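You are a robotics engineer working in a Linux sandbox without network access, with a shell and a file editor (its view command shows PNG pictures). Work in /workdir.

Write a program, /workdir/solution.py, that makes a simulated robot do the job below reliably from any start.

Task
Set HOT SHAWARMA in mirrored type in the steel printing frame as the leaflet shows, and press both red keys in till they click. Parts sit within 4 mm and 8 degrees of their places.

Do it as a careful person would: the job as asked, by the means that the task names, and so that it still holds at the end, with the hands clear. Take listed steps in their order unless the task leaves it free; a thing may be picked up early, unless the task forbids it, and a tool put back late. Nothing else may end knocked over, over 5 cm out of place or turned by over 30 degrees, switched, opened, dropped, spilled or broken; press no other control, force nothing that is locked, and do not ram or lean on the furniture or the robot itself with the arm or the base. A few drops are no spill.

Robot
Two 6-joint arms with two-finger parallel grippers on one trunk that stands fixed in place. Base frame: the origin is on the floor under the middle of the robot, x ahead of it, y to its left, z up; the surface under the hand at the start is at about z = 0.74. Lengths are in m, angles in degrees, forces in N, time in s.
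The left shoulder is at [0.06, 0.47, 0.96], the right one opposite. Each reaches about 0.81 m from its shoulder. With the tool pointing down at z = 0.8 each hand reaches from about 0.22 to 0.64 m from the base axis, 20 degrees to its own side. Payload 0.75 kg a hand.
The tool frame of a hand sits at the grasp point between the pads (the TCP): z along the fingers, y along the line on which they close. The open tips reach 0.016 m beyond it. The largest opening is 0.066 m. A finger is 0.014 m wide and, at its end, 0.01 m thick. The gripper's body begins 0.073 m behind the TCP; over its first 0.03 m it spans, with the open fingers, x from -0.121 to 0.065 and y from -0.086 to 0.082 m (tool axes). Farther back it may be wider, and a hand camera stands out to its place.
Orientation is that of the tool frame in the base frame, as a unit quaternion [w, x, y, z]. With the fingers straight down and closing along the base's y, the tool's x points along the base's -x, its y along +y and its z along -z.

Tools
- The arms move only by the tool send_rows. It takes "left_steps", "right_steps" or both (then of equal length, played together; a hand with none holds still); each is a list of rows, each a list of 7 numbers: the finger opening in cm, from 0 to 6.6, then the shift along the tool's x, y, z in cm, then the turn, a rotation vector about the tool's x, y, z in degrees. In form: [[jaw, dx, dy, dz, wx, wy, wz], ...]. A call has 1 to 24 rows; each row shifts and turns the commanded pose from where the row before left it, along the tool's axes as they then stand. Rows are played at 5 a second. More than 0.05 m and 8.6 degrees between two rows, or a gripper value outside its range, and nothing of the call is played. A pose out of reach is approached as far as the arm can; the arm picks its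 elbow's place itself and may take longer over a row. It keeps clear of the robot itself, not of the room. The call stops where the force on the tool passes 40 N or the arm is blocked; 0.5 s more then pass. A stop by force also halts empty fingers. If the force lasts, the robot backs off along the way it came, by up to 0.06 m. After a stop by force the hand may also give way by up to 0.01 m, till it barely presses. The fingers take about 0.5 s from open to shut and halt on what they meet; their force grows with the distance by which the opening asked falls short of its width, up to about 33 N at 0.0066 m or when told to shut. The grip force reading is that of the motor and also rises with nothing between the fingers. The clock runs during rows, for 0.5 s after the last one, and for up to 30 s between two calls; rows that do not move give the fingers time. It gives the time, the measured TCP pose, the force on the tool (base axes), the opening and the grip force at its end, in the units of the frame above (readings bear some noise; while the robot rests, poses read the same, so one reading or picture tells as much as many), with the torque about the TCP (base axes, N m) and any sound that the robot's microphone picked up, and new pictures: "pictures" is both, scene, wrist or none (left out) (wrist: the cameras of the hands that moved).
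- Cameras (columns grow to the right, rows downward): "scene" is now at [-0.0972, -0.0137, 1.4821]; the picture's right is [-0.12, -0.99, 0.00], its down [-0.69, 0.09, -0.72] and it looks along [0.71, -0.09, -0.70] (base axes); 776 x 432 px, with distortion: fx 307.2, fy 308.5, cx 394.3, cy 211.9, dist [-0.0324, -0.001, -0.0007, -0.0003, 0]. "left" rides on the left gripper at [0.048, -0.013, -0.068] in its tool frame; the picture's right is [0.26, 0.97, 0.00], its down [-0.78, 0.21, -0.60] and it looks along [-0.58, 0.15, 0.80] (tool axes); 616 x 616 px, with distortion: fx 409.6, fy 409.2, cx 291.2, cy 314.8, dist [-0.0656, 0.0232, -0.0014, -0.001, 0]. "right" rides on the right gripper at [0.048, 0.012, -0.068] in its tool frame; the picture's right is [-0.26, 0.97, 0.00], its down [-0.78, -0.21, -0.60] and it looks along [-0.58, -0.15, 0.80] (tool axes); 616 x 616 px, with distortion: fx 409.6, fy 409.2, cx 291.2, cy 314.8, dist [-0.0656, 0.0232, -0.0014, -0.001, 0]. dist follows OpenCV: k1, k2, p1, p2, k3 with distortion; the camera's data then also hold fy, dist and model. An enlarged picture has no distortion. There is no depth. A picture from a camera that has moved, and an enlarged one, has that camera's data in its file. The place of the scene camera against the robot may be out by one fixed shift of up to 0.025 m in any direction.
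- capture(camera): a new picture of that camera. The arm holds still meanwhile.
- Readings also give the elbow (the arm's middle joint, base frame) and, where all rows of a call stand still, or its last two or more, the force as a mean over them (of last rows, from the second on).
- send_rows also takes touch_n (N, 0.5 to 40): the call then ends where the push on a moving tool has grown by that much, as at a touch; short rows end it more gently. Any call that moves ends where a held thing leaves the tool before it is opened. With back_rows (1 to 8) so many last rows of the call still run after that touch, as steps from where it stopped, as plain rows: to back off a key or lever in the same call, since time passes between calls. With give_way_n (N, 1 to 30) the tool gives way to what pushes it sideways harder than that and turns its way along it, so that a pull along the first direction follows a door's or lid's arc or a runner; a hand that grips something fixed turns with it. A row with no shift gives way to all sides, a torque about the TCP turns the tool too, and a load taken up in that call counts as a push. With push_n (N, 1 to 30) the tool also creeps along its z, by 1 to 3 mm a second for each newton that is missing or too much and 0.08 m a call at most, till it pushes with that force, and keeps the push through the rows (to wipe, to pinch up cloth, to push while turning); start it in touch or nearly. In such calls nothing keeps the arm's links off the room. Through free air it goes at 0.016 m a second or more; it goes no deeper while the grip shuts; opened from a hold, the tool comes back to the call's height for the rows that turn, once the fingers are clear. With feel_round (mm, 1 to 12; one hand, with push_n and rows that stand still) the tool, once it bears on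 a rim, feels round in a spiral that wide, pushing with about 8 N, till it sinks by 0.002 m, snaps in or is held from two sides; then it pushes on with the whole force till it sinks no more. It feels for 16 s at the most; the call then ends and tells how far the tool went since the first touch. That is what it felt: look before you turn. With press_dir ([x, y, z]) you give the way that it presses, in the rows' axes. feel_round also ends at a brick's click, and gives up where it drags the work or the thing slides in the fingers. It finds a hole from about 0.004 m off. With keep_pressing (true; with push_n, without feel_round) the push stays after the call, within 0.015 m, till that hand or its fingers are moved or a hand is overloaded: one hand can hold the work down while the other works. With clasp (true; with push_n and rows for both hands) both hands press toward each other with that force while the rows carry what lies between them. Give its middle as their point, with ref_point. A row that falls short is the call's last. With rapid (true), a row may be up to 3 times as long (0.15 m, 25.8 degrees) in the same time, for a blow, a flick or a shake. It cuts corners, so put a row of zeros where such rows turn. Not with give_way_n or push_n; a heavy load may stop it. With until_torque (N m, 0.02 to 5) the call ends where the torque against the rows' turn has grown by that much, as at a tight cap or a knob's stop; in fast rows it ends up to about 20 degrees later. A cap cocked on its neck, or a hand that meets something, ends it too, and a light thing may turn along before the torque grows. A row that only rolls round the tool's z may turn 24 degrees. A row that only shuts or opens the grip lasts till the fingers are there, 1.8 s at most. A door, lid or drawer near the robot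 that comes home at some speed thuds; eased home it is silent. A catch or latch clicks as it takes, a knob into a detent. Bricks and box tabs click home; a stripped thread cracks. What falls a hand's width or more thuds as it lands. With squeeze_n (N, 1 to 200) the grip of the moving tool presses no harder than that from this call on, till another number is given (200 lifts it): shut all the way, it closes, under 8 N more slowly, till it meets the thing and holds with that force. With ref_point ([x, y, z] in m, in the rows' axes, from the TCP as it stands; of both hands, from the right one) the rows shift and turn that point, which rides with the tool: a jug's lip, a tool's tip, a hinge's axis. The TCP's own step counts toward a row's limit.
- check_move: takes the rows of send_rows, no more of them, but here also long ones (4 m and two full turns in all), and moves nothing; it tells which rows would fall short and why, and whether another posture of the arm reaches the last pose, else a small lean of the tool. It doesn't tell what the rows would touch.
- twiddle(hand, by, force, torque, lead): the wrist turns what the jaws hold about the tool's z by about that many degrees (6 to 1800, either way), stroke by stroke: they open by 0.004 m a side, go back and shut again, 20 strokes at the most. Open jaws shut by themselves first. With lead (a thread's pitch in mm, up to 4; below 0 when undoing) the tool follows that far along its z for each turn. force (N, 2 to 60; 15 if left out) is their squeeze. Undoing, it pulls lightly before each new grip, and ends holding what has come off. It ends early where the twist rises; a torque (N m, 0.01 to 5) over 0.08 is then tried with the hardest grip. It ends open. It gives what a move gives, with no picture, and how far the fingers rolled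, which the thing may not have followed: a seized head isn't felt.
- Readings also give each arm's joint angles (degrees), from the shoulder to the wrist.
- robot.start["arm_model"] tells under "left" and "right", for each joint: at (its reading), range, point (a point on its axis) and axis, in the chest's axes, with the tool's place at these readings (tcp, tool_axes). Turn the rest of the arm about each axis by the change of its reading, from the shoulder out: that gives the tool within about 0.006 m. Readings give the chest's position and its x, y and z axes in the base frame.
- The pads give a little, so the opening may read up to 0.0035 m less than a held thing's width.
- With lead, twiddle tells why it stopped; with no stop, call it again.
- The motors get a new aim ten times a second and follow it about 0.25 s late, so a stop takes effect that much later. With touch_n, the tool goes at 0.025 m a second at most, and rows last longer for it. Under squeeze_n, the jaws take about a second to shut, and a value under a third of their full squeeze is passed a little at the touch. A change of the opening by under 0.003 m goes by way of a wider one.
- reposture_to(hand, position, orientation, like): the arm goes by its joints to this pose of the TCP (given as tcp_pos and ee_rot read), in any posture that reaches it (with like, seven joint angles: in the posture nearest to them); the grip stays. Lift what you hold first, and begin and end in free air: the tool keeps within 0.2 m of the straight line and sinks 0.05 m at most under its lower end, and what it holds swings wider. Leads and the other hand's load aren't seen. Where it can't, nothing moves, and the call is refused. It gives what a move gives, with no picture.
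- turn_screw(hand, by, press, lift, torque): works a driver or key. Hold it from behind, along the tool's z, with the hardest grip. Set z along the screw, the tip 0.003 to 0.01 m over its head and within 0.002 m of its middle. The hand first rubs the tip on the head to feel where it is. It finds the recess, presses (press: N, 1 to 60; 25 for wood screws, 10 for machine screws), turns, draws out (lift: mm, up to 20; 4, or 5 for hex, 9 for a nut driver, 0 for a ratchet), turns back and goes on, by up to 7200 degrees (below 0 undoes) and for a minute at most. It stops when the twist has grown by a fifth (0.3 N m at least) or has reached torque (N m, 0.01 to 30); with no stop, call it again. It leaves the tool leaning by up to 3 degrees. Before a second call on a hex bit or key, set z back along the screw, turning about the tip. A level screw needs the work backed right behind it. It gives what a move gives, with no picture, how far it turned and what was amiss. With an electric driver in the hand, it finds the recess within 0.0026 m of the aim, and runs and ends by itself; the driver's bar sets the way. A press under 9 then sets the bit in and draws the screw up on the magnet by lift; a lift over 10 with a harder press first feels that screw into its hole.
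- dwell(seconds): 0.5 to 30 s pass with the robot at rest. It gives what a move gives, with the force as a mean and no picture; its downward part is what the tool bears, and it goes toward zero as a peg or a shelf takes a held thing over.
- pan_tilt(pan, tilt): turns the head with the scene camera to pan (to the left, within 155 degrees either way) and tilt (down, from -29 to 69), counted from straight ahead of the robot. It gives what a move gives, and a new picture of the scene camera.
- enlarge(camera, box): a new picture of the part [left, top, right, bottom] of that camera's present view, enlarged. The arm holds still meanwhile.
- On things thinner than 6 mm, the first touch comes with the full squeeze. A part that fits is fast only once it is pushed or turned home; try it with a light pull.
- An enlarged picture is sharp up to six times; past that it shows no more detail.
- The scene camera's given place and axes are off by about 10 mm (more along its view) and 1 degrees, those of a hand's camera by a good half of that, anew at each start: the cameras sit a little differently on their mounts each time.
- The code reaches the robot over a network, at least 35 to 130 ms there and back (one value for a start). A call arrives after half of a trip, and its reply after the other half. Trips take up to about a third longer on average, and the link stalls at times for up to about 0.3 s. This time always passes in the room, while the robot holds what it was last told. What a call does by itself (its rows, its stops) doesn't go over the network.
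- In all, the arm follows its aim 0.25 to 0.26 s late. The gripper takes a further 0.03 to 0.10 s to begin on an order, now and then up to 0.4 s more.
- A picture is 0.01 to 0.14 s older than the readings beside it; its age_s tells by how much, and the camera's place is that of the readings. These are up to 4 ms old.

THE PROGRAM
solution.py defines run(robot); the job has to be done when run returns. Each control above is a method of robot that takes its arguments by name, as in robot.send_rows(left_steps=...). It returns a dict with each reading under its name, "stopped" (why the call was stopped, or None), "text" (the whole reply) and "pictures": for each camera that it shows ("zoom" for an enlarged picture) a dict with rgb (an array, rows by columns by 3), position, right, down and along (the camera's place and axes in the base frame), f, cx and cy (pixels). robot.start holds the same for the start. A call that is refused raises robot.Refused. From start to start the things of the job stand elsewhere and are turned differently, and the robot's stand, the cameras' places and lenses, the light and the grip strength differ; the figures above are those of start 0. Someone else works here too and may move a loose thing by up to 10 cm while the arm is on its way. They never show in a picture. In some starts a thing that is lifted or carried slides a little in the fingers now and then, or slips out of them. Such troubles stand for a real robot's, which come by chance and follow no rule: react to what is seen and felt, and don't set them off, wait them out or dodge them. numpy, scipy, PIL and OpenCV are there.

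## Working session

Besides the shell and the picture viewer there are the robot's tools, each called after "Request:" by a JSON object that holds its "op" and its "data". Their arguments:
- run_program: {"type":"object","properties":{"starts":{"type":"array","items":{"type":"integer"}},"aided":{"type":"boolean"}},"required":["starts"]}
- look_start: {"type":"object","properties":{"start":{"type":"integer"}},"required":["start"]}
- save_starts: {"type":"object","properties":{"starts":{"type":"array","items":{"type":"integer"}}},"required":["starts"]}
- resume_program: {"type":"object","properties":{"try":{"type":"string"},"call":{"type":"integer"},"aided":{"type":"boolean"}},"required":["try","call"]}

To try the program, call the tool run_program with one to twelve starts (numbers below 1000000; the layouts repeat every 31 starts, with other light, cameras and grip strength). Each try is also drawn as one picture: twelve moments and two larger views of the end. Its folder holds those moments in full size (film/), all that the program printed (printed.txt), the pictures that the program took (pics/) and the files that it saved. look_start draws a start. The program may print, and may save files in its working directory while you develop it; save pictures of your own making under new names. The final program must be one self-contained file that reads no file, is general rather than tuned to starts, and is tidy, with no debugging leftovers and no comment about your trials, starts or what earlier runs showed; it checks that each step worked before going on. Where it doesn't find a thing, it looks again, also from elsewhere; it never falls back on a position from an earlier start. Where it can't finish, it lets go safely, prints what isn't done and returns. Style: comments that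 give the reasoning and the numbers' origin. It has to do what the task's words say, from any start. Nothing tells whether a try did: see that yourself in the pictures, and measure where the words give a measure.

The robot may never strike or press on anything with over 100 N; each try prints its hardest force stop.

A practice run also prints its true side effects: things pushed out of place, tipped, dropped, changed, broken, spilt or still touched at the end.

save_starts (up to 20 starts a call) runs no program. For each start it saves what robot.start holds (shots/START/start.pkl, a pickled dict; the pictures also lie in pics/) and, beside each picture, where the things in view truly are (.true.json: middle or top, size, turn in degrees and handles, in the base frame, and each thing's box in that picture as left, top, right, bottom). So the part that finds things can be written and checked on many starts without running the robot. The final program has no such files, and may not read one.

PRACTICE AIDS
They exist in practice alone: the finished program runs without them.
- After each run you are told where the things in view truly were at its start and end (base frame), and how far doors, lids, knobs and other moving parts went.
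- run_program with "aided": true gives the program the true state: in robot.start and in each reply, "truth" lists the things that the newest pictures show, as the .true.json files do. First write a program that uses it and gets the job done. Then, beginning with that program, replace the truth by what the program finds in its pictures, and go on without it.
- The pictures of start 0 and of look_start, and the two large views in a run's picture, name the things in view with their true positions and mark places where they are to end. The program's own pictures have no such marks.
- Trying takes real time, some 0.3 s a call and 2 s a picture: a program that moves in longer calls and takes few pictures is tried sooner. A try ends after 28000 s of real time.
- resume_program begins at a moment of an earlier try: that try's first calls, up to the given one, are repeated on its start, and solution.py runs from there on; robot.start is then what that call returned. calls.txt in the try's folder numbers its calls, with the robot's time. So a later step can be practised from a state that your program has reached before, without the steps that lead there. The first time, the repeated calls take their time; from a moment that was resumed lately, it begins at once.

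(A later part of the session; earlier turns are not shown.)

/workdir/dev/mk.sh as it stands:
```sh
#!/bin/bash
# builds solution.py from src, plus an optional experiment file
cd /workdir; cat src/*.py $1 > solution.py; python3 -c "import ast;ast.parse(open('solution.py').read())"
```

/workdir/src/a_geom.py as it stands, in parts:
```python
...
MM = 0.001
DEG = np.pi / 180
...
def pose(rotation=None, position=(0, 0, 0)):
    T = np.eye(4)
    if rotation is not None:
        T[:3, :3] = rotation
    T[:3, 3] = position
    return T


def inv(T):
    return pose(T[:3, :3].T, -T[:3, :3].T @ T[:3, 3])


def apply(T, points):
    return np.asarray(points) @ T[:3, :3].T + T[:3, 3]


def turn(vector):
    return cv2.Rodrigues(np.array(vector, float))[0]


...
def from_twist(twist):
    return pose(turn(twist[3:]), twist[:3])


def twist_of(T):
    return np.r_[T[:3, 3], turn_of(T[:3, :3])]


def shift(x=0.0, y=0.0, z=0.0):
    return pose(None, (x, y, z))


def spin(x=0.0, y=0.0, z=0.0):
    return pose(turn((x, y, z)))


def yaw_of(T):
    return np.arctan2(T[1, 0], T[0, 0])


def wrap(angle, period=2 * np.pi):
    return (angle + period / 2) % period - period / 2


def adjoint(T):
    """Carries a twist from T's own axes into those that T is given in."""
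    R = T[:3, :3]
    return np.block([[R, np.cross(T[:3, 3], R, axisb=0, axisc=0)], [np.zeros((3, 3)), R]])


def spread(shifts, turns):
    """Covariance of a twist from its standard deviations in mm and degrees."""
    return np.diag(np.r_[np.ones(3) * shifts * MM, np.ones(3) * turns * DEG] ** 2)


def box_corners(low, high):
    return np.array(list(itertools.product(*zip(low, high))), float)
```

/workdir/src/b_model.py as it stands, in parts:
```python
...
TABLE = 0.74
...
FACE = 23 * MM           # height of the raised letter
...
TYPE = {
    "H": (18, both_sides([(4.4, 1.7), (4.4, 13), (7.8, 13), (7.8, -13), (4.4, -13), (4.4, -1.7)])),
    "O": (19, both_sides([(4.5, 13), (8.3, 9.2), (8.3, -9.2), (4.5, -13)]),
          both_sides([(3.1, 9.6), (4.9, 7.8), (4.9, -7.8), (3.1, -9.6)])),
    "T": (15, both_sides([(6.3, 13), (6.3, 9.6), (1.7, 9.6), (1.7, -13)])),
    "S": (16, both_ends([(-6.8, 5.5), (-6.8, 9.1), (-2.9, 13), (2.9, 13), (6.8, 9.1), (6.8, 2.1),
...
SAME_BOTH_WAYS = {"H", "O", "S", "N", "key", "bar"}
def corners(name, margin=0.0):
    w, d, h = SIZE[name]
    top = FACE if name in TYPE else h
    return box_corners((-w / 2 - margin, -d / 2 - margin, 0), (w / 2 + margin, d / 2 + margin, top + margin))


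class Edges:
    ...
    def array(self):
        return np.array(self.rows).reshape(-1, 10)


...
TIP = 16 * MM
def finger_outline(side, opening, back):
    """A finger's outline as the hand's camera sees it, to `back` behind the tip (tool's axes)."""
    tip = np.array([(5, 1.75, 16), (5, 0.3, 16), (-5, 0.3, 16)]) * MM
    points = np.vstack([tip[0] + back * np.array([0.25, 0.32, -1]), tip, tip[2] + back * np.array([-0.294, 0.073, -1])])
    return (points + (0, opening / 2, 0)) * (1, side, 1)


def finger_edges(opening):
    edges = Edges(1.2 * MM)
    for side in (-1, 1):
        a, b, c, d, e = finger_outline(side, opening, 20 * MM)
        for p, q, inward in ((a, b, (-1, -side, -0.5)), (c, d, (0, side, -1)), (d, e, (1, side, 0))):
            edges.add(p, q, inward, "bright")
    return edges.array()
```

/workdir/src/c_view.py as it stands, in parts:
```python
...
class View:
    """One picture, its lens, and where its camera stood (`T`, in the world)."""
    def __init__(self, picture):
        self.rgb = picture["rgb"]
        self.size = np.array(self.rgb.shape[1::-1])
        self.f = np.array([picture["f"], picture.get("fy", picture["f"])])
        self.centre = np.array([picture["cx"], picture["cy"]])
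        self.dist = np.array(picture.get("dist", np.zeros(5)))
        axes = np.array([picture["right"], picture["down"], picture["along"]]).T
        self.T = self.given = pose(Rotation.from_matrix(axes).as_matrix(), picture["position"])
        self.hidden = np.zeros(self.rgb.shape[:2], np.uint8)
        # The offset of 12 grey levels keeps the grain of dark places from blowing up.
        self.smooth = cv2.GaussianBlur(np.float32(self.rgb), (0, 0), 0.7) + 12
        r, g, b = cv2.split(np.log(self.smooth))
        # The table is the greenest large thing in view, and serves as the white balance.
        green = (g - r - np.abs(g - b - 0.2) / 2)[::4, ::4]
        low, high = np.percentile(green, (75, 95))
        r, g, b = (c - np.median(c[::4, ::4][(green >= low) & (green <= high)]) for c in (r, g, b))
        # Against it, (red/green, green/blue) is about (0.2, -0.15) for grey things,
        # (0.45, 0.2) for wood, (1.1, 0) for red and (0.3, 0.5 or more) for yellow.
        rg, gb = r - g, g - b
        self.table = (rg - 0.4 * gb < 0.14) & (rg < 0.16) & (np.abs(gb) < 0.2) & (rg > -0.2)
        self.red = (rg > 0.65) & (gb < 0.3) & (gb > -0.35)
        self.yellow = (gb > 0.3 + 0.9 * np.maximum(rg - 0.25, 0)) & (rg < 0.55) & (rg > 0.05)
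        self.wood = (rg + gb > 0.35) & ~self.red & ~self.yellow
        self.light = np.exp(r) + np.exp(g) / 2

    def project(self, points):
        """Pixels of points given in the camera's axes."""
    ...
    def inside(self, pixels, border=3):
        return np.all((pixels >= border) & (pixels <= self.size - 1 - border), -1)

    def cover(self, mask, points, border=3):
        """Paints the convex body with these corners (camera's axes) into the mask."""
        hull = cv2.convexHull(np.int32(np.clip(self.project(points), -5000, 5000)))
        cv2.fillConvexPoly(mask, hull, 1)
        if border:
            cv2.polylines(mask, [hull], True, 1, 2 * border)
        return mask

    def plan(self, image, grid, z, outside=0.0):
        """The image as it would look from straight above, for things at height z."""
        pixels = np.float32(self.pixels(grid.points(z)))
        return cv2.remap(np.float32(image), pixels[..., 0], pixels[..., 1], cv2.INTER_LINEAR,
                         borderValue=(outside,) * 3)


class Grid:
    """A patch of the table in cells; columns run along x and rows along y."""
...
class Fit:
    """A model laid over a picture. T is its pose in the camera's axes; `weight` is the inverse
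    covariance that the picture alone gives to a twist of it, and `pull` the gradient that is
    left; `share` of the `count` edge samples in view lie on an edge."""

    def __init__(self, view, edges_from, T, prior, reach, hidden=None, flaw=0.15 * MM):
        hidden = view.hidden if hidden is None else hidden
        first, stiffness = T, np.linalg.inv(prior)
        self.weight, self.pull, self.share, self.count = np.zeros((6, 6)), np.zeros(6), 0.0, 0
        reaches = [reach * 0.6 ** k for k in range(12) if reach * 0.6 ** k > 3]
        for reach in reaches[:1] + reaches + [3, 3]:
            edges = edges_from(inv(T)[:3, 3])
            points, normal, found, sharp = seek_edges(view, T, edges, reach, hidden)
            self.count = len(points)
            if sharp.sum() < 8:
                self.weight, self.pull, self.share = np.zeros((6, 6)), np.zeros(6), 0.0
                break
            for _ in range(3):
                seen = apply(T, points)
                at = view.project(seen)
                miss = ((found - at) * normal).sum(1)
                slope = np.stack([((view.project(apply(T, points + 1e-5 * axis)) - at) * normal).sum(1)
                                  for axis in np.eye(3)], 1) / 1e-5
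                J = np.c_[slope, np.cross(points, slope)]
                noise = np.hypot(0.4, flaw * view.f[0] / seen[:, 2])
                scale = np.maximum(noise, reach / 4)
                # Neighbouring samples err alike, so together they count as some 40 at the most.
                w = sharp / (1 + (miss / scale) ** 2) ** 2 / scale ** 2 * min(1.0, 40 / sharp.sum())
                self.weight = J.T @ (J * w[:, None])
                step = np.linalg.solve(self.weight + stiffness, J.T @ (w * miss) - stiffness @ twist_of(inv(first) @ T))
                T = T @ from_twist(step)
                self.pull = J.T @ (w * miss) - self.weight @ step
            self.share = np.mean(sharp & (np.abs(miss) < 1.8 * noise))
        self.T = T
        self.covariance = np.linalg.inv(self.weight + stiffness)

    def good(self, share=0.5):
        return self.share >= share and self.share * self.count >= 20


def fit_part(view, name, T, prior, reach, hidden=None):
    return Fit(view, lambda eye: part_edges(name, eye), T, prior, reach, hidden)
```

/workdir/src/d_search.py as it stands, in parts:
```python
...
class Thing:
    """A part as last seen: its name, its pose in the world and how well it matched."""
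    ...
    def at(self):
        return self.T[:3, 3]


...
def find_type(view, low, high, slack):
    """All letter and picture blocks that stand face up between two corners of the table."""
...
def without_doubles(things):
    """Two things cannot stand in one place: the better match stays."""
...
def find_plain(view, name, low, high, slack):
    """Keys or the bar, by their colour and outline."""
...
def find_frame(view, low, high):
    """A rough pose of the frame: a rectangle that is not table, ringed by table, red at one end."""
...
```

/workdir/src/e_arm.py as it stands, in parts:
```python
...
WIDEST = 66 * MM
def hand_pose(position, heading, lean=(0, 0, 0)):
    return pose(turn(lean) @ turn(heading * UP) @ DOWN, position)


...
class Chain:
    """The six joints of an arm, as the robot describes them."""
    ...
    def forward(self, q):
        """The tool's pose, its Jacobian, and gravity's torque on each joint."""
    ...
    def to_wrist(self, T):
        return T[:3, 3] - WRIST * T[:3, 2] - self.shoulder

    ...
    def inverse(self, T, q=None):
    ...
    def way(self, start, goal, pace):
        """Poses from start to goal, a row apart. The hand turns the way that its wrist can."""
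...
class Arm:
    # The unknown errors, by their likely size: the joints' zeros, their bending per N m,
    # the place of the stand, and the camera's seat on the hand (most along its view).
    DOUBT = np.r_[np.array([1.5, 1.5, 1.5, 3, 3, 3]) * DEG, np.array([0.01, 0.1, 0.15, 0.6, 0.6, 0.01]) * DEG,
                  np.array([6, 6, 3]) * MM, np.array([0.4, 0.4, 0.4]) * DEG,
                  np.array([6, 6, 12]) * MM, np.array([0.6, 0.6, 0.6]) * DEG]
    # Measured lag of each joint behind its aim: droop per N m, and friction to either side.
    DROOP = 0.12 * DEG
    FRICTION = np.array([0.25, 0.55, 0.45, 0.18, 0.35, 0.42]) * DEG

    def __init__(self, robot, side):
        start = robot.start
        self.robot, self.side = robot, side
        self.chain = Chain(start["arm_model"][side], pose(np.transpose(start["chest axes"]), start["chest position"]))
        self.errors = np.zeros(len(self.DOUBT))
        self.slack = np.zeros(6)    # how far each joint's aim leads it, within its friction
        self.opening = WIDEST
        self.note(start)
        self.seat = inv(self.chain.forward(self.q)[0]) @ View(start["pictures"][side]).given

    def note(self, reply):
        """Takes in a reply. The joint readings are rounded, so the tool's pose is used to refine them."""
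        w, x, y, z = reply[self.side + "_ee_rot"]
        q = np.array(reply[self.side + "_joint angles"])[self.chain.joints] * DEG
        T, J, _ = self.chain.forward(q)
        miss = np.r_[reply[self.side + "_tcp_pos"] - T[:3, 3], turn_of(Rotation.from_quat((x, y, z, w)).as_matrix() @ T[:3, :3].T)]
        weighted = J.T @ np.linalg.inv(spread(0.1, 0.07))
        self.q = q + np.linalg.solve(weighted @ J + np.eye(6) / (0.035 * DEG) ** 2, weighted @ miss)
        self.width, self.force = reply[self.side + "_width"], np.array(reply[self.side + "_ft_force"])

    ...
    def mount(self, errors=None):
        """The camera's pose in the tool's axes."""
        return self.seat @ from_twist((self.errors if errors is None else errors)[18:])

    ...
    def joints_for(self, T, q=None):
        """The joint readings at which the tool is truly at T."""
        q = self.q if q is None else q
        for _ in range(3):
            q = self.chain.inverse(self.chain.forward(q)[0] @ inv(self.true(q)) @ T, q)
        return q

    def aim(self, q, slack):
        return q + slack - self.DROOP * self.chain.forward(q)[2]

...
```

```bash
cd /workdir; python3 - <<'E'
p='/workdir/src/e_arm.py';s=open(p).read()
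old=s[s.index('    # Measured lag of each joint'):s.index('    def note(self')]
new='''    # Measured lag of each joint behind its aim: droop per N m, and friction, which grows with the load.
    DROOP = 0.12 * DEG
    FRICTION = np.array([0.22, 0.17, 0.15, 0.12, 0.08, 0.22]) * DEG
    FRICTION_PER_NM = np.array([0, 0.066, 0.08, 0, 0, 0]) * DEG
    LEVERS = np.array([0.5, 0.5, 0.35, 0.2, 0.2, 0.05])    # from each joint to the work, roughly

    def __init__(self, robot, side):
        start = robot.start
        self.robot, self.side = robot, side
        self.chain = Chain(start["arm_model"][side], pose(np.transpose(start["chest axes"]), start["chest position"]))
        self.errors = np.zeros(len(self.DOUBT))
        self.lead = np.zeros(6)    # how far each joint's aim is ahead of it, droop aside
        self.opening = WIDEST
        self.note(start)
        self.seat = inv(self.chain.forward(self.q)[0]) @ View(start["pictures"][side]).given

'''
s=s.replace(old,new)
s=s[:s.index('    def aim(self')]+'''    def look(self):
        view = View(self.robot.capture(camera=self.side)["pictures"][self.side])
        view.owner, view.q = self, self.chain.inverse(view.given @ inv(self.seat), self.q)
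        view.T = self.camera(view)
        self.hide_fingers(view, inv(self.mount()))
        return view

    def hide_fingers(self, view, tool):
        view.hidden[:] = 0
        for side in (-1, 1):
            view.cover(view.hidden, apply(tool, finger_outline(side, self.width, 0.07)), 4)

    def send(self, rows, **options):
        reply = self.robot.send_rows(**{self.side + "_steps": np.array(rows).tolist()}, **options)
        self.note(reply)
        return reply

    def friction(self, q):
        return self.FRICTION + self.FRICTION_PER_NM * np.abs(self.chain.forward(q)[2])

    def aim(self, q, lead):
        """The commanded pose that holds the joints at q."""
        return self.chain.forward(q + lead - self.DROOP * self.chain.forward(q)[2])[0]

    def follow(self, poses, touching=False, rest=0, **options):
        """Takes the tool through true poses. Each joint's aim leads it by its friction, the way
        it has to turn; without that a small move would leave some joints stuck and swing the
        hand sideways. In free air a joint that falls short is aimed anew from where it is;
        when `touching`, the shortfall is the push on the work, and is kept in mind."""
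        while True:
            q, lead = self.q, np.clip(self.lead, -self.friction(self.q), self.friction(self.q))
            aim, rows, sent = self.aim(self.q, self.lead), [], 0
            for T in poses:
                goal = self.joints_for(T, q)
                ahead = np.where(np.abs(goal - q) * self.LEVERS > 0.25 * MM, np.sign(goal - q) * self.friction(goal), lead)
                step = twist_of(inv(aim) @ self.aim(goal, ahead))
                parts = int(max(np.linalg.norm(step[:3]) / 0.049, np.linalg.norm(step[3:]) / (8.5 * DEG))) + 1
                if len(rows) + parts + rest > 24 and rows:
                    break
                rows += [np.r_[self.opening * 100, turn(-step[3:] * k / parts) @ step[:3] * 100 / parts, step[3:] / DEG / parts]
                         for k in range(parts)]
                q, lead, aim, sent = goal, ahead, self.aim(goal, ahead), sent + 1
            poses, before = poses[sent:], self.q
            reply = self.send(rows + [np.r_[self.opening * 100, np.zeros(6)]] * (0 if poses else rest), **options)
            self.lead = lead + q - self.q
            if reply["stopped"]:
                self.lead = np.zeros(6)
            elif not touching:
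                dragged = (self.q - before) * np.sign(lead) > 0.08 * DEG
                self.lead = np.clip(np.where(dragged, lead, self.lead), -self.friction(q), self.friction(q))
            if reply["stopped"] or not poses:
                return reply

    def go(self, *goals, pace=0.04, **options):
        poses = [self.tool]
        for goal in goals:
            poses += self.chain.way(poses[-1], goal, pace)
        return self.follow(poses[1:], **options)

    def miss(self, goal, point=(0, 0, TIP)):
        return apply(self.tool, point) - apply(goal, point)


class Head:
    """The scene camera. Its errors are a twist: up to 25 mm of shift, 10 mm more, and a degree."""
    DOUBT = np.r_[np.array([15, 15, 20]) * MM, np.array([0.8, 0.8, 0.8]) * DEG]

    def __init__(self, robot):
        self.robot, self.errors = robot, np.zeros(6)
        # At this tilt the whole table lies in the middle of the picture.
        self.whole = View(robot.pan_tilt(pan=0, tilt=52)["pictures"]["scene"])

    def camera(self, view, errors=None):
        return view.given @ from_twist(self.errors if errors is None else errors)

    def look(self, low, high):
        """An enlarged picture of the table between two corners."""
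        self.whole.T = self.camera(self.whole)
        pixels = np.clip(self.whole.pixels(box_corners((*low, TABLE), (*high, TABLE + FACE))), 0, self.whole.size - 1)
        box = [int(v) for v in (*pixels.min(0), *pixels.max(0))]
        view = View(self.robot.enlarge(camera="scene", box=box)["pictures"]["zoom"])
        view.owner, view.T = self, self.camera(view)
        return view
'''
open(p,'w').write(s)

p='/workdir/src/c_view.py';s=open(p).read()
s=s.replace('''`weight` is the inverse
    covariance that the picture alone gives to a twist of it, and `pull` the gradient that is
    left; `share` of the `count` edge samples in view lie on an edge."""''','''`free` is the pose that
    the picture alone favours, and `weight` the inverse covariance of a twist of that;
    `share` of the `count` edge samples in view lie on an edge."""''')
s=s.replace("self.weight, self.pull, self.share, self.count = np.zeros((6, 6)), np.zeros(6), 0.0, 0\n","")
s=s.replace("                reaches = [","        reaches = [")
s=s.replace("self.weight, self.pull, self.share = np.zeros","self.weight, pull, self.share = np.zeros").replace("self.pull = J.T","pull = J.T")
s=s.replace('''        self.T = T
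        self.covariance = np.linalg.inv(self.weight + stiffness)
''','''        self.T = T
        self.free = T @ from_twist(np.linalg.solve(self.weight + np.linalg.inv(spread(30, 30)), pull))
''')
s=s.replace('''        self.light = np''','''        self.white = (np.abs(rg - 0.2) < 0.15) & (np.abs(gb + 0.1) < 0.2) & (g > 0.35)
        self.light = np''')
open(p,'w').write(s)
E
cat > src/f_calibrate.py <<'E'


# ----------------------------------------------------------------------------
# Calibration. The readings are off by degrees and the slots leave 0.6 mm, so the
# errors of both arms and of the scene camera are worked out from pictures of the parts.
# ----------------------------------------------------------------------------

def adjust(views):
    """Least squares over all sightings for the cameras' errors and the things' places on the table.
    view.sightings maps a thing, or None for the hand's own fingers, to its Fit."""
    owners = list(dict.fromkeys(view.owner for view in views))
    things = list(dict.fromkeys(thing for view in views for thing in view.sightings if thing))
    flat = np.eye(6)[:, [0, 1, 5]]
    # Each picture may be off by itself too, by what the model of the arm leaves out.
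    doubts = ([owner.DOUBT for owner in owners] + [np.array([0.05, 0.05, 0.3])] * len(things)
              + [np.sqrt(np.diag(spread(0.25, 0.05)))] * len(views))
    ends = np.cumsum([len(d) for d in doubts])
    part = {key: slice(end - len(d), end) for key, d, end in zip(owners + things + views, doubts, ends)}
    prior, x = np.concatenate(doubts) ** -2, np.zeros(ends[-1])
    for owner in owners:
        x[part[owner]] = owner.errors
    starts = {thing: thing.T for thing in things}
    for tolerance in (1e4, 1e3, 100, 20, 10):
        H, g = np.diag(prior), -prior * x
        for view in views:
            owner = view.owner
            T = owner.camera(view)
            slope = np.array([twist_of(inv(T) @ owner.camera(view, owner.errors + 1e-5 * e))
                              for e in np.eye(len(owner.errors))]).T / 1e-5
            view.T = T @ from_twist(x[part[view]])
            for thing, fit in view.sightings.items():
                seen = inv(view.T) @ thing.T if thing else inv(owner.mount())
                J = np.zeros((6, len(x)))
                if thing:
                    J[:, part[thing]], J[:, part[view]] = flat, -adjoint(inv(seen))
                    J[:, part[owner]] = J[:, part[view]] @ slope
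                else:
                    J[:, part[owner]][:, -6:] = -adjoint(inv(seen))
                miss = twist_of(inv(seen) @ fit.free)
                # A wrong fit, or a thing that has been moved, loses its say step by step.
                fit.misfit = miss @ fit.weight @ miss
                weighted = J.T @ fit.weight / (1 + fit.misfit / tolerance)
                H, g = H + weighted @ J, g + weighted @ miss
        x += np.linalg.solve(H, g)
        for owner in owners:
            owner.errors = x[part[owner]].copy()
        for thing in things:
            thing.T = starts[thing] @ from_twist(flat @ x[part[thing]])


def fit_fingers(arm, view):
    """The tool's pose in the camera's axes: first the shift that puts the most contrast
    across the fingers' outline, then the fit."""
    edges, tool = finger_edges(arm.width), inv(arm.mount())
    light = np.log(cv2.GaussianBlur(view.light, (0, 0), 3))
    moves = np.array(list(itertools.product(range(-16, 17), range(-16, 17), range(-26, 27, 2)))) * MM
    contrast = 0
    for side in (-1, 1):
        points = apply(tool, edges[::4, :3] + side * 1.5 * MM * edges[::4, 6:9])
        pixels = np.int32(np.clip(view.project(points + moves[:, None]), 0, view.size - 1))
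        contrast = contrast - side * light[pixels[..., 1], pixels[..., 0]].mean(1)
    return Fit(view, lambda eye: edges, shift(*moves[contrast.argmax()]) @ tool, spread(3, 0.5), 10, 0 * view.hidden)


def facing_like(name, T, other):
    """T, turned round if the part looks the same both ways and that brings it nearer the other pose."""
    return T @ spin(z=np.pi) if name in SAME_BOTH_WAYS and T[:3, 0] @ other[:3, 0] < 0 else T


def sight(view, things, slip):
    """Fits every thing that should be in the picture, if it is within `slip` of its place."""
    sightings = {}
    for thing in things:
        seen = inv(view.T) @ thing.T
        near = view.owner.__class__ is Head or 0.04 < seen[2, 3] < 0.3
        if near and view.inside(view.project(apply(seen, corners(thing.name)))).sum() >= (2 if thing.name in ("frame", "bar") else 6):
            fit = fit_part(view, thing.name, seen, spread(slip / MM, 2), np.clip(slip * view.f[0] / seen[2, 3], 4, 16))
            if fit.good(0.45 if thing.name == "frame" else 0.65):
                sightings[thing] = fit
    return sightings


def add_hand_view(views, view, things):
    """Brings one more picture of a hand's camera into the calibration."""
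    fingers = fit_fingers(view.owner, view)
    own = {None: fingers} if fingers.good(0.75) else {}
    if own:
        view.owner.hide_fingers(view, fingers.T)
    # The letters are told apart by their faces, so they are recognised however far off the readings are.
    view.sightings = dict(own)
    for found in find_type(view, view.T[:2, 3] - 0.2, view.T[:2, 3] + 0.2, spread([0, 0, 10], [4, 4, 0])):
        known = min(things, key=lambda t: np.linalg.norm(t.at - found.at) + (t.name != found.name))
        T = facing_like(found.name, found.T, known.T)
        if (known.name == found.name and found.score > 0.65 and np.linalg.norm(known.at - found.at) < 0.07
                and abs(wrap(yaw_of(T) - yaw_of(known.T))) < 15 * DEG):
            view.sightings[known] = fit_part(view, known.name, inv(view.T) @ T, spread(3, 3), 4)
    views.append(view)
    adjust(views)
    view.sightings = {**own, **view.sightings, **sight(view, things, 3 * MM)}
    adjust(views)
E
cat > src/g_space.py <<'E'


# ----------------------------------------------------------------------------
# Free space
# ----------------------------------------------------------------------------

FIELD = np.array([(0.19, -0.46), (0.74, 0.40)])    # the part of the table that the hands can work on


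@functools.cache
def hand_points(opening):
    """Points on the underside of a hand (tool's axes): fingers, body and camera."""
    points = []
    for back, half, thick in np.array([(0, 7, 10), (6, 7, 10), (14, 9, 10), (24, 12, 12), (40, 17, 18), (60, 23, 32)]) * MM:
        points += [(x, side * (opening / 2 + y), TIP - back) for side in (-1, 1)
                   for x in np.linspace(-half, half, 4) for y in np.linspace(0, thick, 3)]
    points += itertools.product(np.linspace(-0.121, 0.065, 14), np.linspace(-0.086, 0.086, 13), (-0.073, -0.1))
    points += itertools.product((0.055, 0.07), np.linspace(-0.036, 0.036, 7), (-0.055,))
    return np.array(points)


class Space:
    """How high things stand on the table. Clutter of unknown shape is taken to fill all room,
    up to 48 mm, through which no camera has yet seen bare table."""

    def __init__(self):
        self.grid = Grid(FIELD[0] - 0.15, FIELD[1] + 0.15, 2.5 * MM)
        self.levels = np.arange(1, 9) * 6 * MM
        self.points = np.float32([self.grid.points(TABLE + z - 3 * MM) for z in self.levels])
        self.solid = np.ones(self.points.shape[:3], bool)
        self.tall = np.zeros(self.solid.shape[1:], bool)

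    def footprint(self, thing, margin):
        mask = np.zeros(self.tall.shape, np.uint8)
        cells = self.grid.cells(apply(thing.T, corners(thing.name, margin)))
        return cv2.fillConvexPoly(mask, cv2.convexHull(np.int32(np.round(cells * 16))), 1, shift=4) > 0

    def carve(self, view, things):
        """Clears the room in front of bare table, and in front of and round the known parts."""
        depth = np.where(cv2.erode(np.uint8(view.table), np.ones((3, 3))), np.inf, 0)
        for thing in things:
            seen = apply(inv(view.T) @ thing.T, corners(thing.name, 1.5 * MM))
            if seen[:, 2].min() > 0.02:
                covered = view.cover(np.zeros_like(view.hidden), seen, 2) > 0
                depth[covered] = np.maximum(depth[covered], seen[:, 2].mean() + (0.1 if thing.name in ("frame", "bar") else 0.005))
            self.solid[:, self.footprint(thing, 4 * MM)] = False
        depth[view.hidden > 0] = 0
        seen = apply(inv(view.T), self.points[self.solid])
        pixels = view.project(seen)
        ok = view.inside(pixels) & (seen[:, 2] > 0.02)
        ok[ok] = seen[ok, 2] < depth[np.int32(pixels[ok, 1] + 0.5), np.int32(pixels[ok, 0] + 0.5)]
        self.solid[self.solid] = ~ok

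    def note_leaflets(self, view):
        """Large white sheets at the back stand upright, so the hands must keep off them at any height."""
        paper = np.uint8(view.plan(view.white, self.grid, TABLE) > 0.5) * (self.grid.xs > 0.52)
        paper = cv2.morphologyEx(paper, cv2.MORPH_CLOSE, np.ones((7, 7)))
        paper = cv2.morphologyEx(paper, cv2.MORPH_OPEN, np.ones((25, 3)))
        self.tall |= np.maximum.accumulate(paper, axis=1) > 0

    def heights(self, things):
        """A function that tells how deep points lie in what stands on the table, grown by a margin."""
        top = np.float32(np.cumprod(self.solid, 0).sum(0) * 6 * MM)
        top = cv2.morphologyEx(top, cv2.MORPH_OPEN, np.ones((3, 3)))
        top[self.tall] = 0.3
        for thing in things:
            where = self.footprint(thing, 0)
            top[where] = np.maximum(top[where], apply(thing.T, corners(thing.name))[:, 2].max() - TABLE)

        @functools.cache
        def grown(margin):
            size = 2 * round(margin / self.grid.cell) + 1
            return cv2.dilate(top, cv2.getStructuringElement(cv2.MORPH_ELLIPSE, (size, size))) + TABLE

        def depth(points, margin):
            cells = np.int32(np.clip(self.grid.cells(points) + 0.5, 0, np.array(top.shape[::-1]) - 1))
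            return (grown(margin)[cells[..., 1], cells[..., 0]] - points[..., 2]).max(-1)
        return depth
E
cat > dev/x4.py <<'E'

def survey(head):
    slack=spread([0,0,3],[.5,.5,0])
    views=[head.look(*FIELD)]
    things=[]
    rough=find_frame(views[0],*FIELD)
    things.append(Thing('frame',rough.T))
    things+=find_plain(views[0],'bar',*FIELD,slack)
    (x0,y0),(x1,y1)=FIELD
    for xs in ((x0,.46),(.40,x1)):
        for ys in ((y0,.03),(-.07,y1)):
            v=head.look(*zip(xs,ys));views.append(v)
            things+=find_type(v,*FIELD,slack)+find_plain(v,'key',*FIELD,slack)
    return views,without_doubles(things)

def run(robot):
    import pickle,time
    np.set_printoptions(suppress=True,linewidth=200,precision=2)
    arms=[Arm(robot,s) for s in('right','left')]
    def park(a): a.go(shift(z=max(0,.9-a.tool[2,3]))@a.tool,hand_pose((.3,.52*np.sign(a.chain.shoulder[1]),1.02),0))
    for a in arms: park(a)
    head=Head(robot);t=time.time()
    views,things=survey(head);print(time.time()-t,[t.name for t in things])
    for v in views: v.sightings=sight(v,things,4*MM)
    adjust(views)
    for a in arms:
        sh=a.chain.shoulder
        near=[t for t in things if np.linalg.norm(t.at[:2]-sh[:2])<.66]
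        F=[t for t in things if t.name=='frame'][0]
        blocks=[t for t in near if t.name in TYPE]
        mid=np.mean([t.at for t in blocks],0)
        ext=lambda d:max(blocks,key=lambda t:t.at[:2]@d).at
        sg=np.sign(sh[1])
        for i,(p,rel,tilt) in enumerate([(mid,0,0),(mid,70,15),(ext((1,0)),-30,25),(ext((0,sg)),-110,0),(F.at,-60,0),(F.at,120,0),(ext((0,-sg)),20,30),(F.at,-130,10)]):
            while True:
                az=np.arctan2(p[1]-sh[1],p[0]-sh[0]);h=az+rel*DEG*sg
                T=hand_pose((p[0]-.02*np.cos(h),p[1]-.02*np.sin(h),.85),h,np.array([np.sin(az),-np.cos(az),0])*tilt*DEG)
                if np.linalg.norm(a.chain.to_wrist(T))<.585: break
                p=p+(sh-p)*.02
            a.opening=(66,66,30,66,45,66,66,30)[i]*MM
            r=a.go(T);v=a.look();T0=v.T;t=time.time();add_hand_view(views,v,things)
            print(a.side[0],i,r['stopped'],(a.miss(T)*1000).round(0),'pred',(twist_of(inv(T0@shift(z=.1))@v.T@shift(z=.1))/np.r_[[MM]*3,[DEG]*3]).round(1),'%.1fs'%(time.time()-t),len(v.sightings),np.median([f.misfit for f in v.sightings.values()]).round(1),None in v.sightings)
        a.opening=WIDEST;park(a)
        print(a.errors/a.DOUBT)
    for v in views: v.owner=getattr(v.owner,'side','head');del v.smooth,v.light
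    pickle.dump(([(v.owner,v.rgb,v.T,v.given,v.f,v.centre,v.dist,v.hidden,getattr(v,'q',None),{(things.index(t) if t else None):(f.free,f.weight,f.misfit,f.share) for t,f in v.sightings.items()}) for v in views],[(t.name,t.T) for t in things],[(a.errors,a.seat) for a in arms],robot.start['arm_model']),open('log.pkl','wb'))
E
dev/mk.sh dev/x4.py; grep -n "reaches" src/c_view.py
```

```text
129:        reaches = [reach * 0.6 ** k for k in range(12) if reach * 0.6 ** k > 3]
130:        for reach in reaches[:1] + reaches + [3, 3]:
```

Request:
{"op": "run_program", "data": {"starts": [0,5,12], "aided": true}}

```text
start 0: the program ran to its end; ended at 182 s after 47 calls; force stops 0; side effects: none; picture: runs/011_start0/film.png
truly, at the start (base frame, m): steel printing frame middle [0.322, -0.143, 0.749], turned -89.0 degrees; yellow spacing bar middle [0.321, -0.339, 0.746], turned -40.0 degrees; spit picture block middle [0.553, -0.226, 0.752], turned 56.0 degrees; letter h block middle [0.538, 0.095, 0.752], turned -126.0 degrees; letter o block middle [0.447, -0.146, 0.752], turned -126.0 degrees; letter t block middle [0.442, -0.281, 0.752], turned -179.0 degrees; spit picture block middle [0.471, 0.011, 0.752], turned -67.0 degrees; letter s block middle [0.592, -0.15, 0.752], turned 66.0 degrees; letter h block middle [0.484, -0.271, 0.752], turned -40.0 degrees; letter a block middle [0.534, 0.013, 0.752], turned -38.0 degrees; letter w block middle [0.512, -0.152, 0.752], turned 170.0 degrees; letter a block middle [0.536, -0.355, 0.752], turned 150.0 degrees; letter r block middle [0.353, 0.122, 0.752], turned -141.0 degrees; letter m block middle [0.359, 0.012, 0.752], turned 150.0 degrees; letter a block middle [0.249, 0.106,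 0.752], turned -42.0 degrees; red locking key middle [0.453, 0.074, 0.75], turned -168.0 degrees
truly, at the end (base frame, m): steel printing frame middle [0.322, -0.143, 0.749], turned -89.0 degrees; yellow spacing bar middle [0.321, -0.339, 0.746], turned -40.0 degrees; spit picture block middle [0.553, -0.226, 0.752], turned 56.0 degrees; letter h block middle [0.538, 0.095, 0.752], turned -126.0 degrees; letter o block middle [0.447, -0.146, 0.752], turned -126.0 degrees; letter t block middle [0.442, -0.281, 0.752], turned -179.0 degrees; spit picture block middle [0.471, 0.011, 0.752], turned -67.0 degrees; letter s block middle [0.592, -0.15, 0.752], turned 66.0 degrees; letter h block middle [0.484, -0.271, 0.752], turned -40.0 degrees; letter a block middle [0.534, 0.013, 0.752], turned -38.0 degrees; letter w block middle [0.512, -0.152, 0.752], turned 170.0 degrees; letter a block middle [0.536, -0.355, 0.752], turned 150.0 degrees; letter r block middle [0.353, 0.122, 0.752], turned -141.0 degrees; letter m block middle [0.359, 0.012, 0.752], turned 150.0 degrees; letter a block middle [0.249, 0.106, 0.752], turned -42.0 degrees; red locking key middle [0.453, 0.074, 0.75], turned -168.0 degrees
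30.7994966506958 ['frame', 'key', 'A', 'key', 'N', 'bar', 'A', 'E', 'T', 'O', 'R', 'S', 'spit', 'H', 'W', 'A', 'M', 'H', 'spit', 'T']
r 0 None [ -8. -11.   0.] pred [-9.7 -4.8  7.4  1.6  0.4 -1.9] 2.0s 8 5.4 True
r 1 None [ 2. 18. -1.] pred [ 16.1 -13.6  -4.7   0.2  -0.2   0.6] 3.0s 9 3.3 True
r 2 None [11. -6.  2.] pred [-14.1   0.2   2.6   0.2  -0.5  -1.3] 1.7s 1 1.9 False
r 3 None [-4. -1.  2.] pred [ 3.5  4.5 -1.7  0.2 -0.7 -0.1] 3.2s 8 2.9 True
r 4 None [-4. -1. -4.] pred [-0.5 -1.   1.8  0.2  0.   0. ] 2.5s 2 14.5 True
r 5 None [1. 1. 0.] pred [ 0.4  0.3 -0.3  0.  -0.1 -0.1] 4.1s 5 3.6 True
r 6 None [-2. -2.  2.] pred [-0.9  1.8 -0.8 -0.1 -0.  -0.1] 8.1s 3 3.1 True
r 7 None [ 1. -1. -3.] pred [ 1.  -2.7 -1.4  0.5  0.4  0.3] 5.7s 2 59.6 True
[ 0.01  0.71 -2.57 -0.1   1.35 -0.58  0.   -0.14  1.18  0.2  -0.67 -0.   -0.23 -0.24 -1.62 -0.59  0.29  0.   -0.22  0.55  1.23 -0.31 -0.52 -0.04]
l 0 None [-4. -1.  4.] pred [ 0.9  2.3 -6.5 -0.4  0.4 -4.8] 7.1s 5 7.0 True
l 1 None [-2. -6.  2.] pred [-3.8 -7.5 -4.   0.4 -0.1 -1. ] 7.0s 6 3.4 True
l 2 None [ 7.  2. -1.] pred [ 7.9  0.7  5.8 -0.2 -0.4  0.5] 6.7s 3 11.9 True
l 3 None [ 1. -4. -0.] pred [ 2.6  2.2 -0.5 -0.5 -0.5 -0.6] 6.0s 4 2.9 True
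l 4 None [-4.  2. -3.] pred [-0.4  0.1 -0.7 -0.  -0.   0. ] 5.3s 1 5.1 True
l 5 None [ 9. -1.  3.] pred [-10.7   0.7  -2.2   0.5   0.2   1.1] 5.6s 5 9.5 True
l 6 None [-0. -3. -1.] pred [-0.9 -2.   1.9 -0.2 -0.  -0.3] 6.9s 7 9.7 True
l 7 None [ 1.  0. -1.] pred [ 0.6 -2.9 -0.6  0.4 -0.2  0.1] 7.3s 2 59.3 True
[-0.45 -1.12 -1.3   0.89 -0.42  0.83  0.   -0.01  3.42  0.61 -0.66 -0.    0.15 -0.27 -0.83  1.35  2.53  0.12 -0.07 -0.32 -0.19  0.6   0.13  0.11]

start 5: the program ran to its end; ended at 191 s after 46 calls; force stops 0; side effects: none; picture: runs/011_start5/film.png
truly, at the start (base frame, m): steel printing frame middle [0.324, 0.061, 0.749], turned -90.0 degrees; yellow spacing bar middle [0.343, -0.103, 0.746], turned -4.0 degrees; spit picture block middle [0.578, -0.004, 0.752], turned -146.0 degrees; letter h block middle [0.584, 0.228, 0.752], turned 129.0 degrees; letter o block middle [0.52, 0.207, 0.752], turned 56.0 degrees; letter t block middle [0.417, 0.067, 0.752], turned -61.0 degrees; spit picture block middle [0.299, 0.228, 0.752], turned -80.0 degrees; letter s block middle [0.385, -0.19, 0.752], turned 106.0 degrees; letter h block middle [0.243, -0.176, 0.752], turned 99.0 degrees; letter a block middle [0.565, 0.065, 0.752], turned 101.0 degrees; letter w block middle [0.325, -0.186, 0.752], turned 69.0 degrees; letter a block middle [0.476, -0.135, 0.752], turned -9.0 degrees; letter r block middle [0.524, -0.184, 0.752], turned 179.0 degrees; letter m block middle [0.451, 0.128, 0.752], turned -167.0 degrees; letter a block middle [0.456, 0.311, 0.752], turned -174.0 degrees; red locking key middle [0.472, 0.079, 0.75], turned -98.0 degrees
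truly, at the end (base frame, m): steel printing frame middle [0.324, 0.061, 0.749], turned -90.0 degrees; yellow spacing bar middle [0.343, -0.103, 0.746], turned -4.0 degrees; spit picture block middle [0.578, -0.004, 0.752], turned -146.0 degrees; letter h block middle [0.584, 0.228, 0.752], turned 129.0 degrees; letter o block middle [0.52, 0.207, 0.752], turned 56.0 degrees; letter t block middle [0.417, 0.067, 0.752], turned -61.0 degrees; spit picture block middle [0.299, 0.228, 0.752], turned -80.0 degrees; letter s block middle [0.385, -0.19, 0.752], turned 106.0 degrees; letter h block middle [0.243, -0.176, 0.752], turned 99.0 degrees; letter a block middle [0.565, 0.065, 0.752], turned 101.0 degrees; letter w block middle [0.325, -0.186, 0.752], turned 69.0 degrees; letter a block middle [0.476, -0.135, 0.752], turned -9.0 degrees; letter r block middle [0.524, -0.184, 0.752], turned 179.0 degrees; letter m block middle [0.451, 0.128, 0.752], turned -167.0 degrees; letter a block middle [0.456, 0.311, 0.752], turned -174.0 degrees; red locking key middle [0.472, 0.079, 0.75], turned -98.0 degrees
26.94879651069641 ['frame', 'T', 'key', 'W', 'key', 'H', 'A', 'bar', 'N', 'H', 'S', 'A', 'spit', 'A', 'E', 'M', 'R', 'O', 'spit']
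r 0 None [-1. -4. -0.] pred [ 1.   3.7  3.8 -0.2  3.  -0.4] 2.4s 8 8.5 True
r 1 None [-3. 20.  1.] pred [ 12.6 -16.5  -8.5   0.4  -0.4   0.9] 2.7s 7 4.6 True
r 2 None [ 8. -9.  1.] pred [-14.7  -0.4  -0.9  -0.4  -0.4  -1.2] 2.1s 3 17.6 True
r 3 None [4. 4. 3.] pred [-2.5  3.3 -1.8  0.5  0.6  0.8] 2.7s 6 4.4 True
r 4 None [-3. -4. -1.] pred [-1.1 -4.8 -4.6  0.8 -0.4 -0.3] 3.9s 3 5.3 True
r 5 None [-2.  3.  1.] pred [ 1.1 -3.7 -1.6  0.   0.1 -0.5] 4.9s 5 37.9 True
r 6 None [-2.  0.  0.] pred [-2.2 -0.2 -0.4 -0.3 -0.2  0.1] 7.1s 9 8.6 True
r 7 None [-1.  1. -2.] pred [-1.7  1.4  1.5  0.   0.2 -0.2] 6.4s 3 24.0 True
[ 0.35  0.44 -0.16  0.58 -0.55 -0.87 -0.   -0.34  0.72  0.34 -0.55 -0.   -0.15  0.47  3.99 -1.03  2.14  0.09  0.73  0.44  0.42  0.74 -0.23 -0.37]
l 0 None [-7. 14.  0.] pred [  2.2   2.  -12.1   0.    1.1  -0.3] 7.6s 7 2.1 True
l 1 None [-0. -9.  1.] pred [-5.5 -7.7 -4.5  0.5 -0.5 -0.7] 6.6s 6 4.6 True
l 2 None [9. 4. 1.] pred [7.7 2.3 3.8 0.5 0.1 1. ] 8.3s 3 8.9 True
l 3 None [0. 0. 1.] pred [-0.2  1.7 -1.5 -0.4  0.1 -0. ] 7.4s 4 2.1 True
l 4 None [-2.  5. -0.] pred [ 0.1 -4.2 -1.3  0.4  0.4 -0. ] 4.9s 4 10.7 True
l 5 None [-1.  0. -2.] pred [ 0.7 -1.7 -0.9  0.2 -0.   0. ] 5.7s 2 32.0 True
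l 6 None [ 1. -1.  2.] pred [-2.2  1.5  1.  -0.3 -0.1  0.1] 9.1s 6 4.5 True
l 7 None [ 2.  1. -0.] pred [ 1.2 -2.1 -0.8  0.3 -0.1  0.1] 8.7s 3 65.0 True
[-0.13  0.66 -1.19 -0.32  0.11  0.26 -0.    0.88  0.83  0.54 -0.67  0.   -0.87  0.79  0.74 -1.45 -0.82  0.04 -1.12  1.87 -0.5   1.02  0.39 -0.24]

start 12: the program ran to its end; ended at 183 s after 47 calls; force stops 0; side effects: none; picture: runs/011_start12/film.png
truly, at the start (base frame, m): steel printing frame middle [0.346, 0.037, 0.749], turned 113.0 degrees; yellow spacing bar middle [0.398, -0.158, 0.746], turned -20.0 degrees; spit picture block middle [0.545, -0.212, 0.752], turned 79.0 degrees; letter h block middle [0.604, -0.242, 0.752], turned -167.0 degrees; letter o block middle [0.463, 0.24, 0.752], turned -48.0 degrees; letter t block middle [0.533, -0.081, 0.752], turned -126.0 degrees; spit picture block middle [0.387, 0.209, 0.752], turned -40.0 degrees; letter s block middle [0.454, -0.24, 0.752], turned 110.0 degrees; letter h block middle [0.6, 0.171, 0.752], turned -40.0 degrees; letter a block middle [0.574, 0.075, 0.752], turned 112.0 degrees; letter w block middle [0.628, -0.176, 0.752], turned 106.0 degrees; letter a block middle [0.604, -0.082, 0.752], turned 9.0 degrees; letter r block middle [0.469, 0.129, 0.752], turned 107.0 degrees; letter m block middle [0.378, 0.273, 0.752], turned -89.0 degrees; letter a block middle [0.525, 0.13, 0.752], turned 98.0 degrees; red locking key middle [0.232, 0.258, 0.75], turned -138.0 degrees
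truly, at the end (base frame, m): steel printing frame middle [0.346, 0.037, 0.749], turned 113.0 degrees; yellow spacing bar middle [0.398, -0.158, 0.746], turned -20.0 degrees; spit picture block middle [0.545, -0.212, 0.752], turned 79.0 degrees; letter h block middle [0.604, -0.242, 0.752], turned -167.0 degrees; letter o block middle [0.463, 0.24, 0.752], turned -48.0 degrees; letter t block middle [0.533, -0.081, 0.752], turned -126.0 degrees; spit picture block middle [0.387, 0.209, 0.752], turned -40.0 degrees; letter s block middle [0.454, -0.24, 0.752], turned 110.0 degrees; letter h block middle [0.6, 0.171, 0.752], turned -40.0 degrees; letter a block middle [0.574, 0.075, 0.752], turned 112.0 degrees; letter w block middle [0.628, -0.176, 0.752], turned 106.0 degrees; letter a block middle [0.604, -0.082, 0.752], turned 9.0 degrees; letter r block middle [0.469, 0.129, 0.752], turned 107.0 degrees; letter m block middle [0.378, 0.273, 0.752], turned -89.0 degrees; letter a block middle [0.525, 0.13, 0.752], turned 98.0 degrees; red locking key middle [0.232, 0.258, 0.75], turned -138.0 degrees
25.662028551101685 ['frame', 'N', 'T', 'A', 'spit', 'spit', 'key', 'W', 'S', 'O', 'A', 'H', 'key', 'E', 'R', 'A', 'H', 'M', 'bar']
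r 0 None [-7. 11. -4.] pred [7.9 0.8 1.1 0.2 2.4 0.3] 2.2s 8 2.1 True
r 1 None [-2. 15.  3.] pred [  6.  -14.7  -9.1  -0.    0.2   0.8] 2.2s 8 3.0 True
r 2 None [ 10. -17.   0.] pred [-20.6  -3.2  -2.3  -0.   -0.6  -1.7] 2.1s 3 4.7 False
r 3 None [-0. -1. -1.] pred [-1.4 -0.1 -1.   0.5  0.1  0.7] 2.8s 6 9.9 True
r 4 None [-2.  0. -3.] pred [-4.2 -2.9 -1.   0.9 -0.2 -0.4] 2.3s 2 19.4 True
r 5 None [0. 1. 4.] pred [ 1.2  0.4 -0.2 -0.2 -0.1 -0.4] 3.8s 4 10.3 True
r 6 None [-1. -3. -4.] pred [-3.4 -1.5 -1.3  0.1 -0.3  0.2] 5.9s 7 2.7 True
r 7 None [ 1. -0. -0.] pred [-2.7 -3.4 -2.   0.3 -0.1  0.2] 6.3s 3 28.1 True
[ 0.05  1.21 -0.8   0.42 -0.11 -0.37  0.   -0.84  0.37 -0.11  0.82 -0.    0.62  0.9  -0.36  1.76 -0.55  0.01 -1.22  0.3   0.18  1.62  0.39 -0.22]
l 0 None [ 1. 18. -1.] pred [ 13.   -2.6 -10.9   0.2   2.4  -4.1] 8.3s 7 1.7 True
l 1 None [  8. -13.  -0.] pred [-10.   -6.7  -1.1   0.4  -0.1   0. ] 7.6s 6 1.7 True
l 2 None [ 1. -1.  0.] pred [3.6 0.1 1.7 0.  0.3 0.3] 7.1s 3 2.2 False
l 3 None [-0.  3. -2.] pred [-1.4 -1.7  0.7  0.5  0.5  0. ] 8.0s 6 11.3 True
l 4 None [ 1.  9. -1.] pred [ 1.4 -6.1 -5.2  0.8  0.3 -0.1] 6.3s 3 6.6 True
l 5 None [-1.  0. -3.] pred [-1.3 -0.  -1.2  0.4  0.   0.1] 6.3s 2 40.9 True
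l 6 None [-1. -1.  1.] pred [ 0.6 -0.6  1.4 -0.   0.1  0. ] 6.8s 5 2.9 True
l 7 None [ 1. -1.  0.] pred [-0.2 -2.5 -1.4  0.2 -0.2 -0.2] 7.7s 2 47.9 False
[-0.35 -0.09 -0.73  0.09  0.02  1.51  0.    0.77  0.29  0.02 -0.88 -0.    0.06  0.87 -1.24 -0.73 -0.36  0.09 -0.35 -0.22 -0.87  1.43  0.01  0.73]
```

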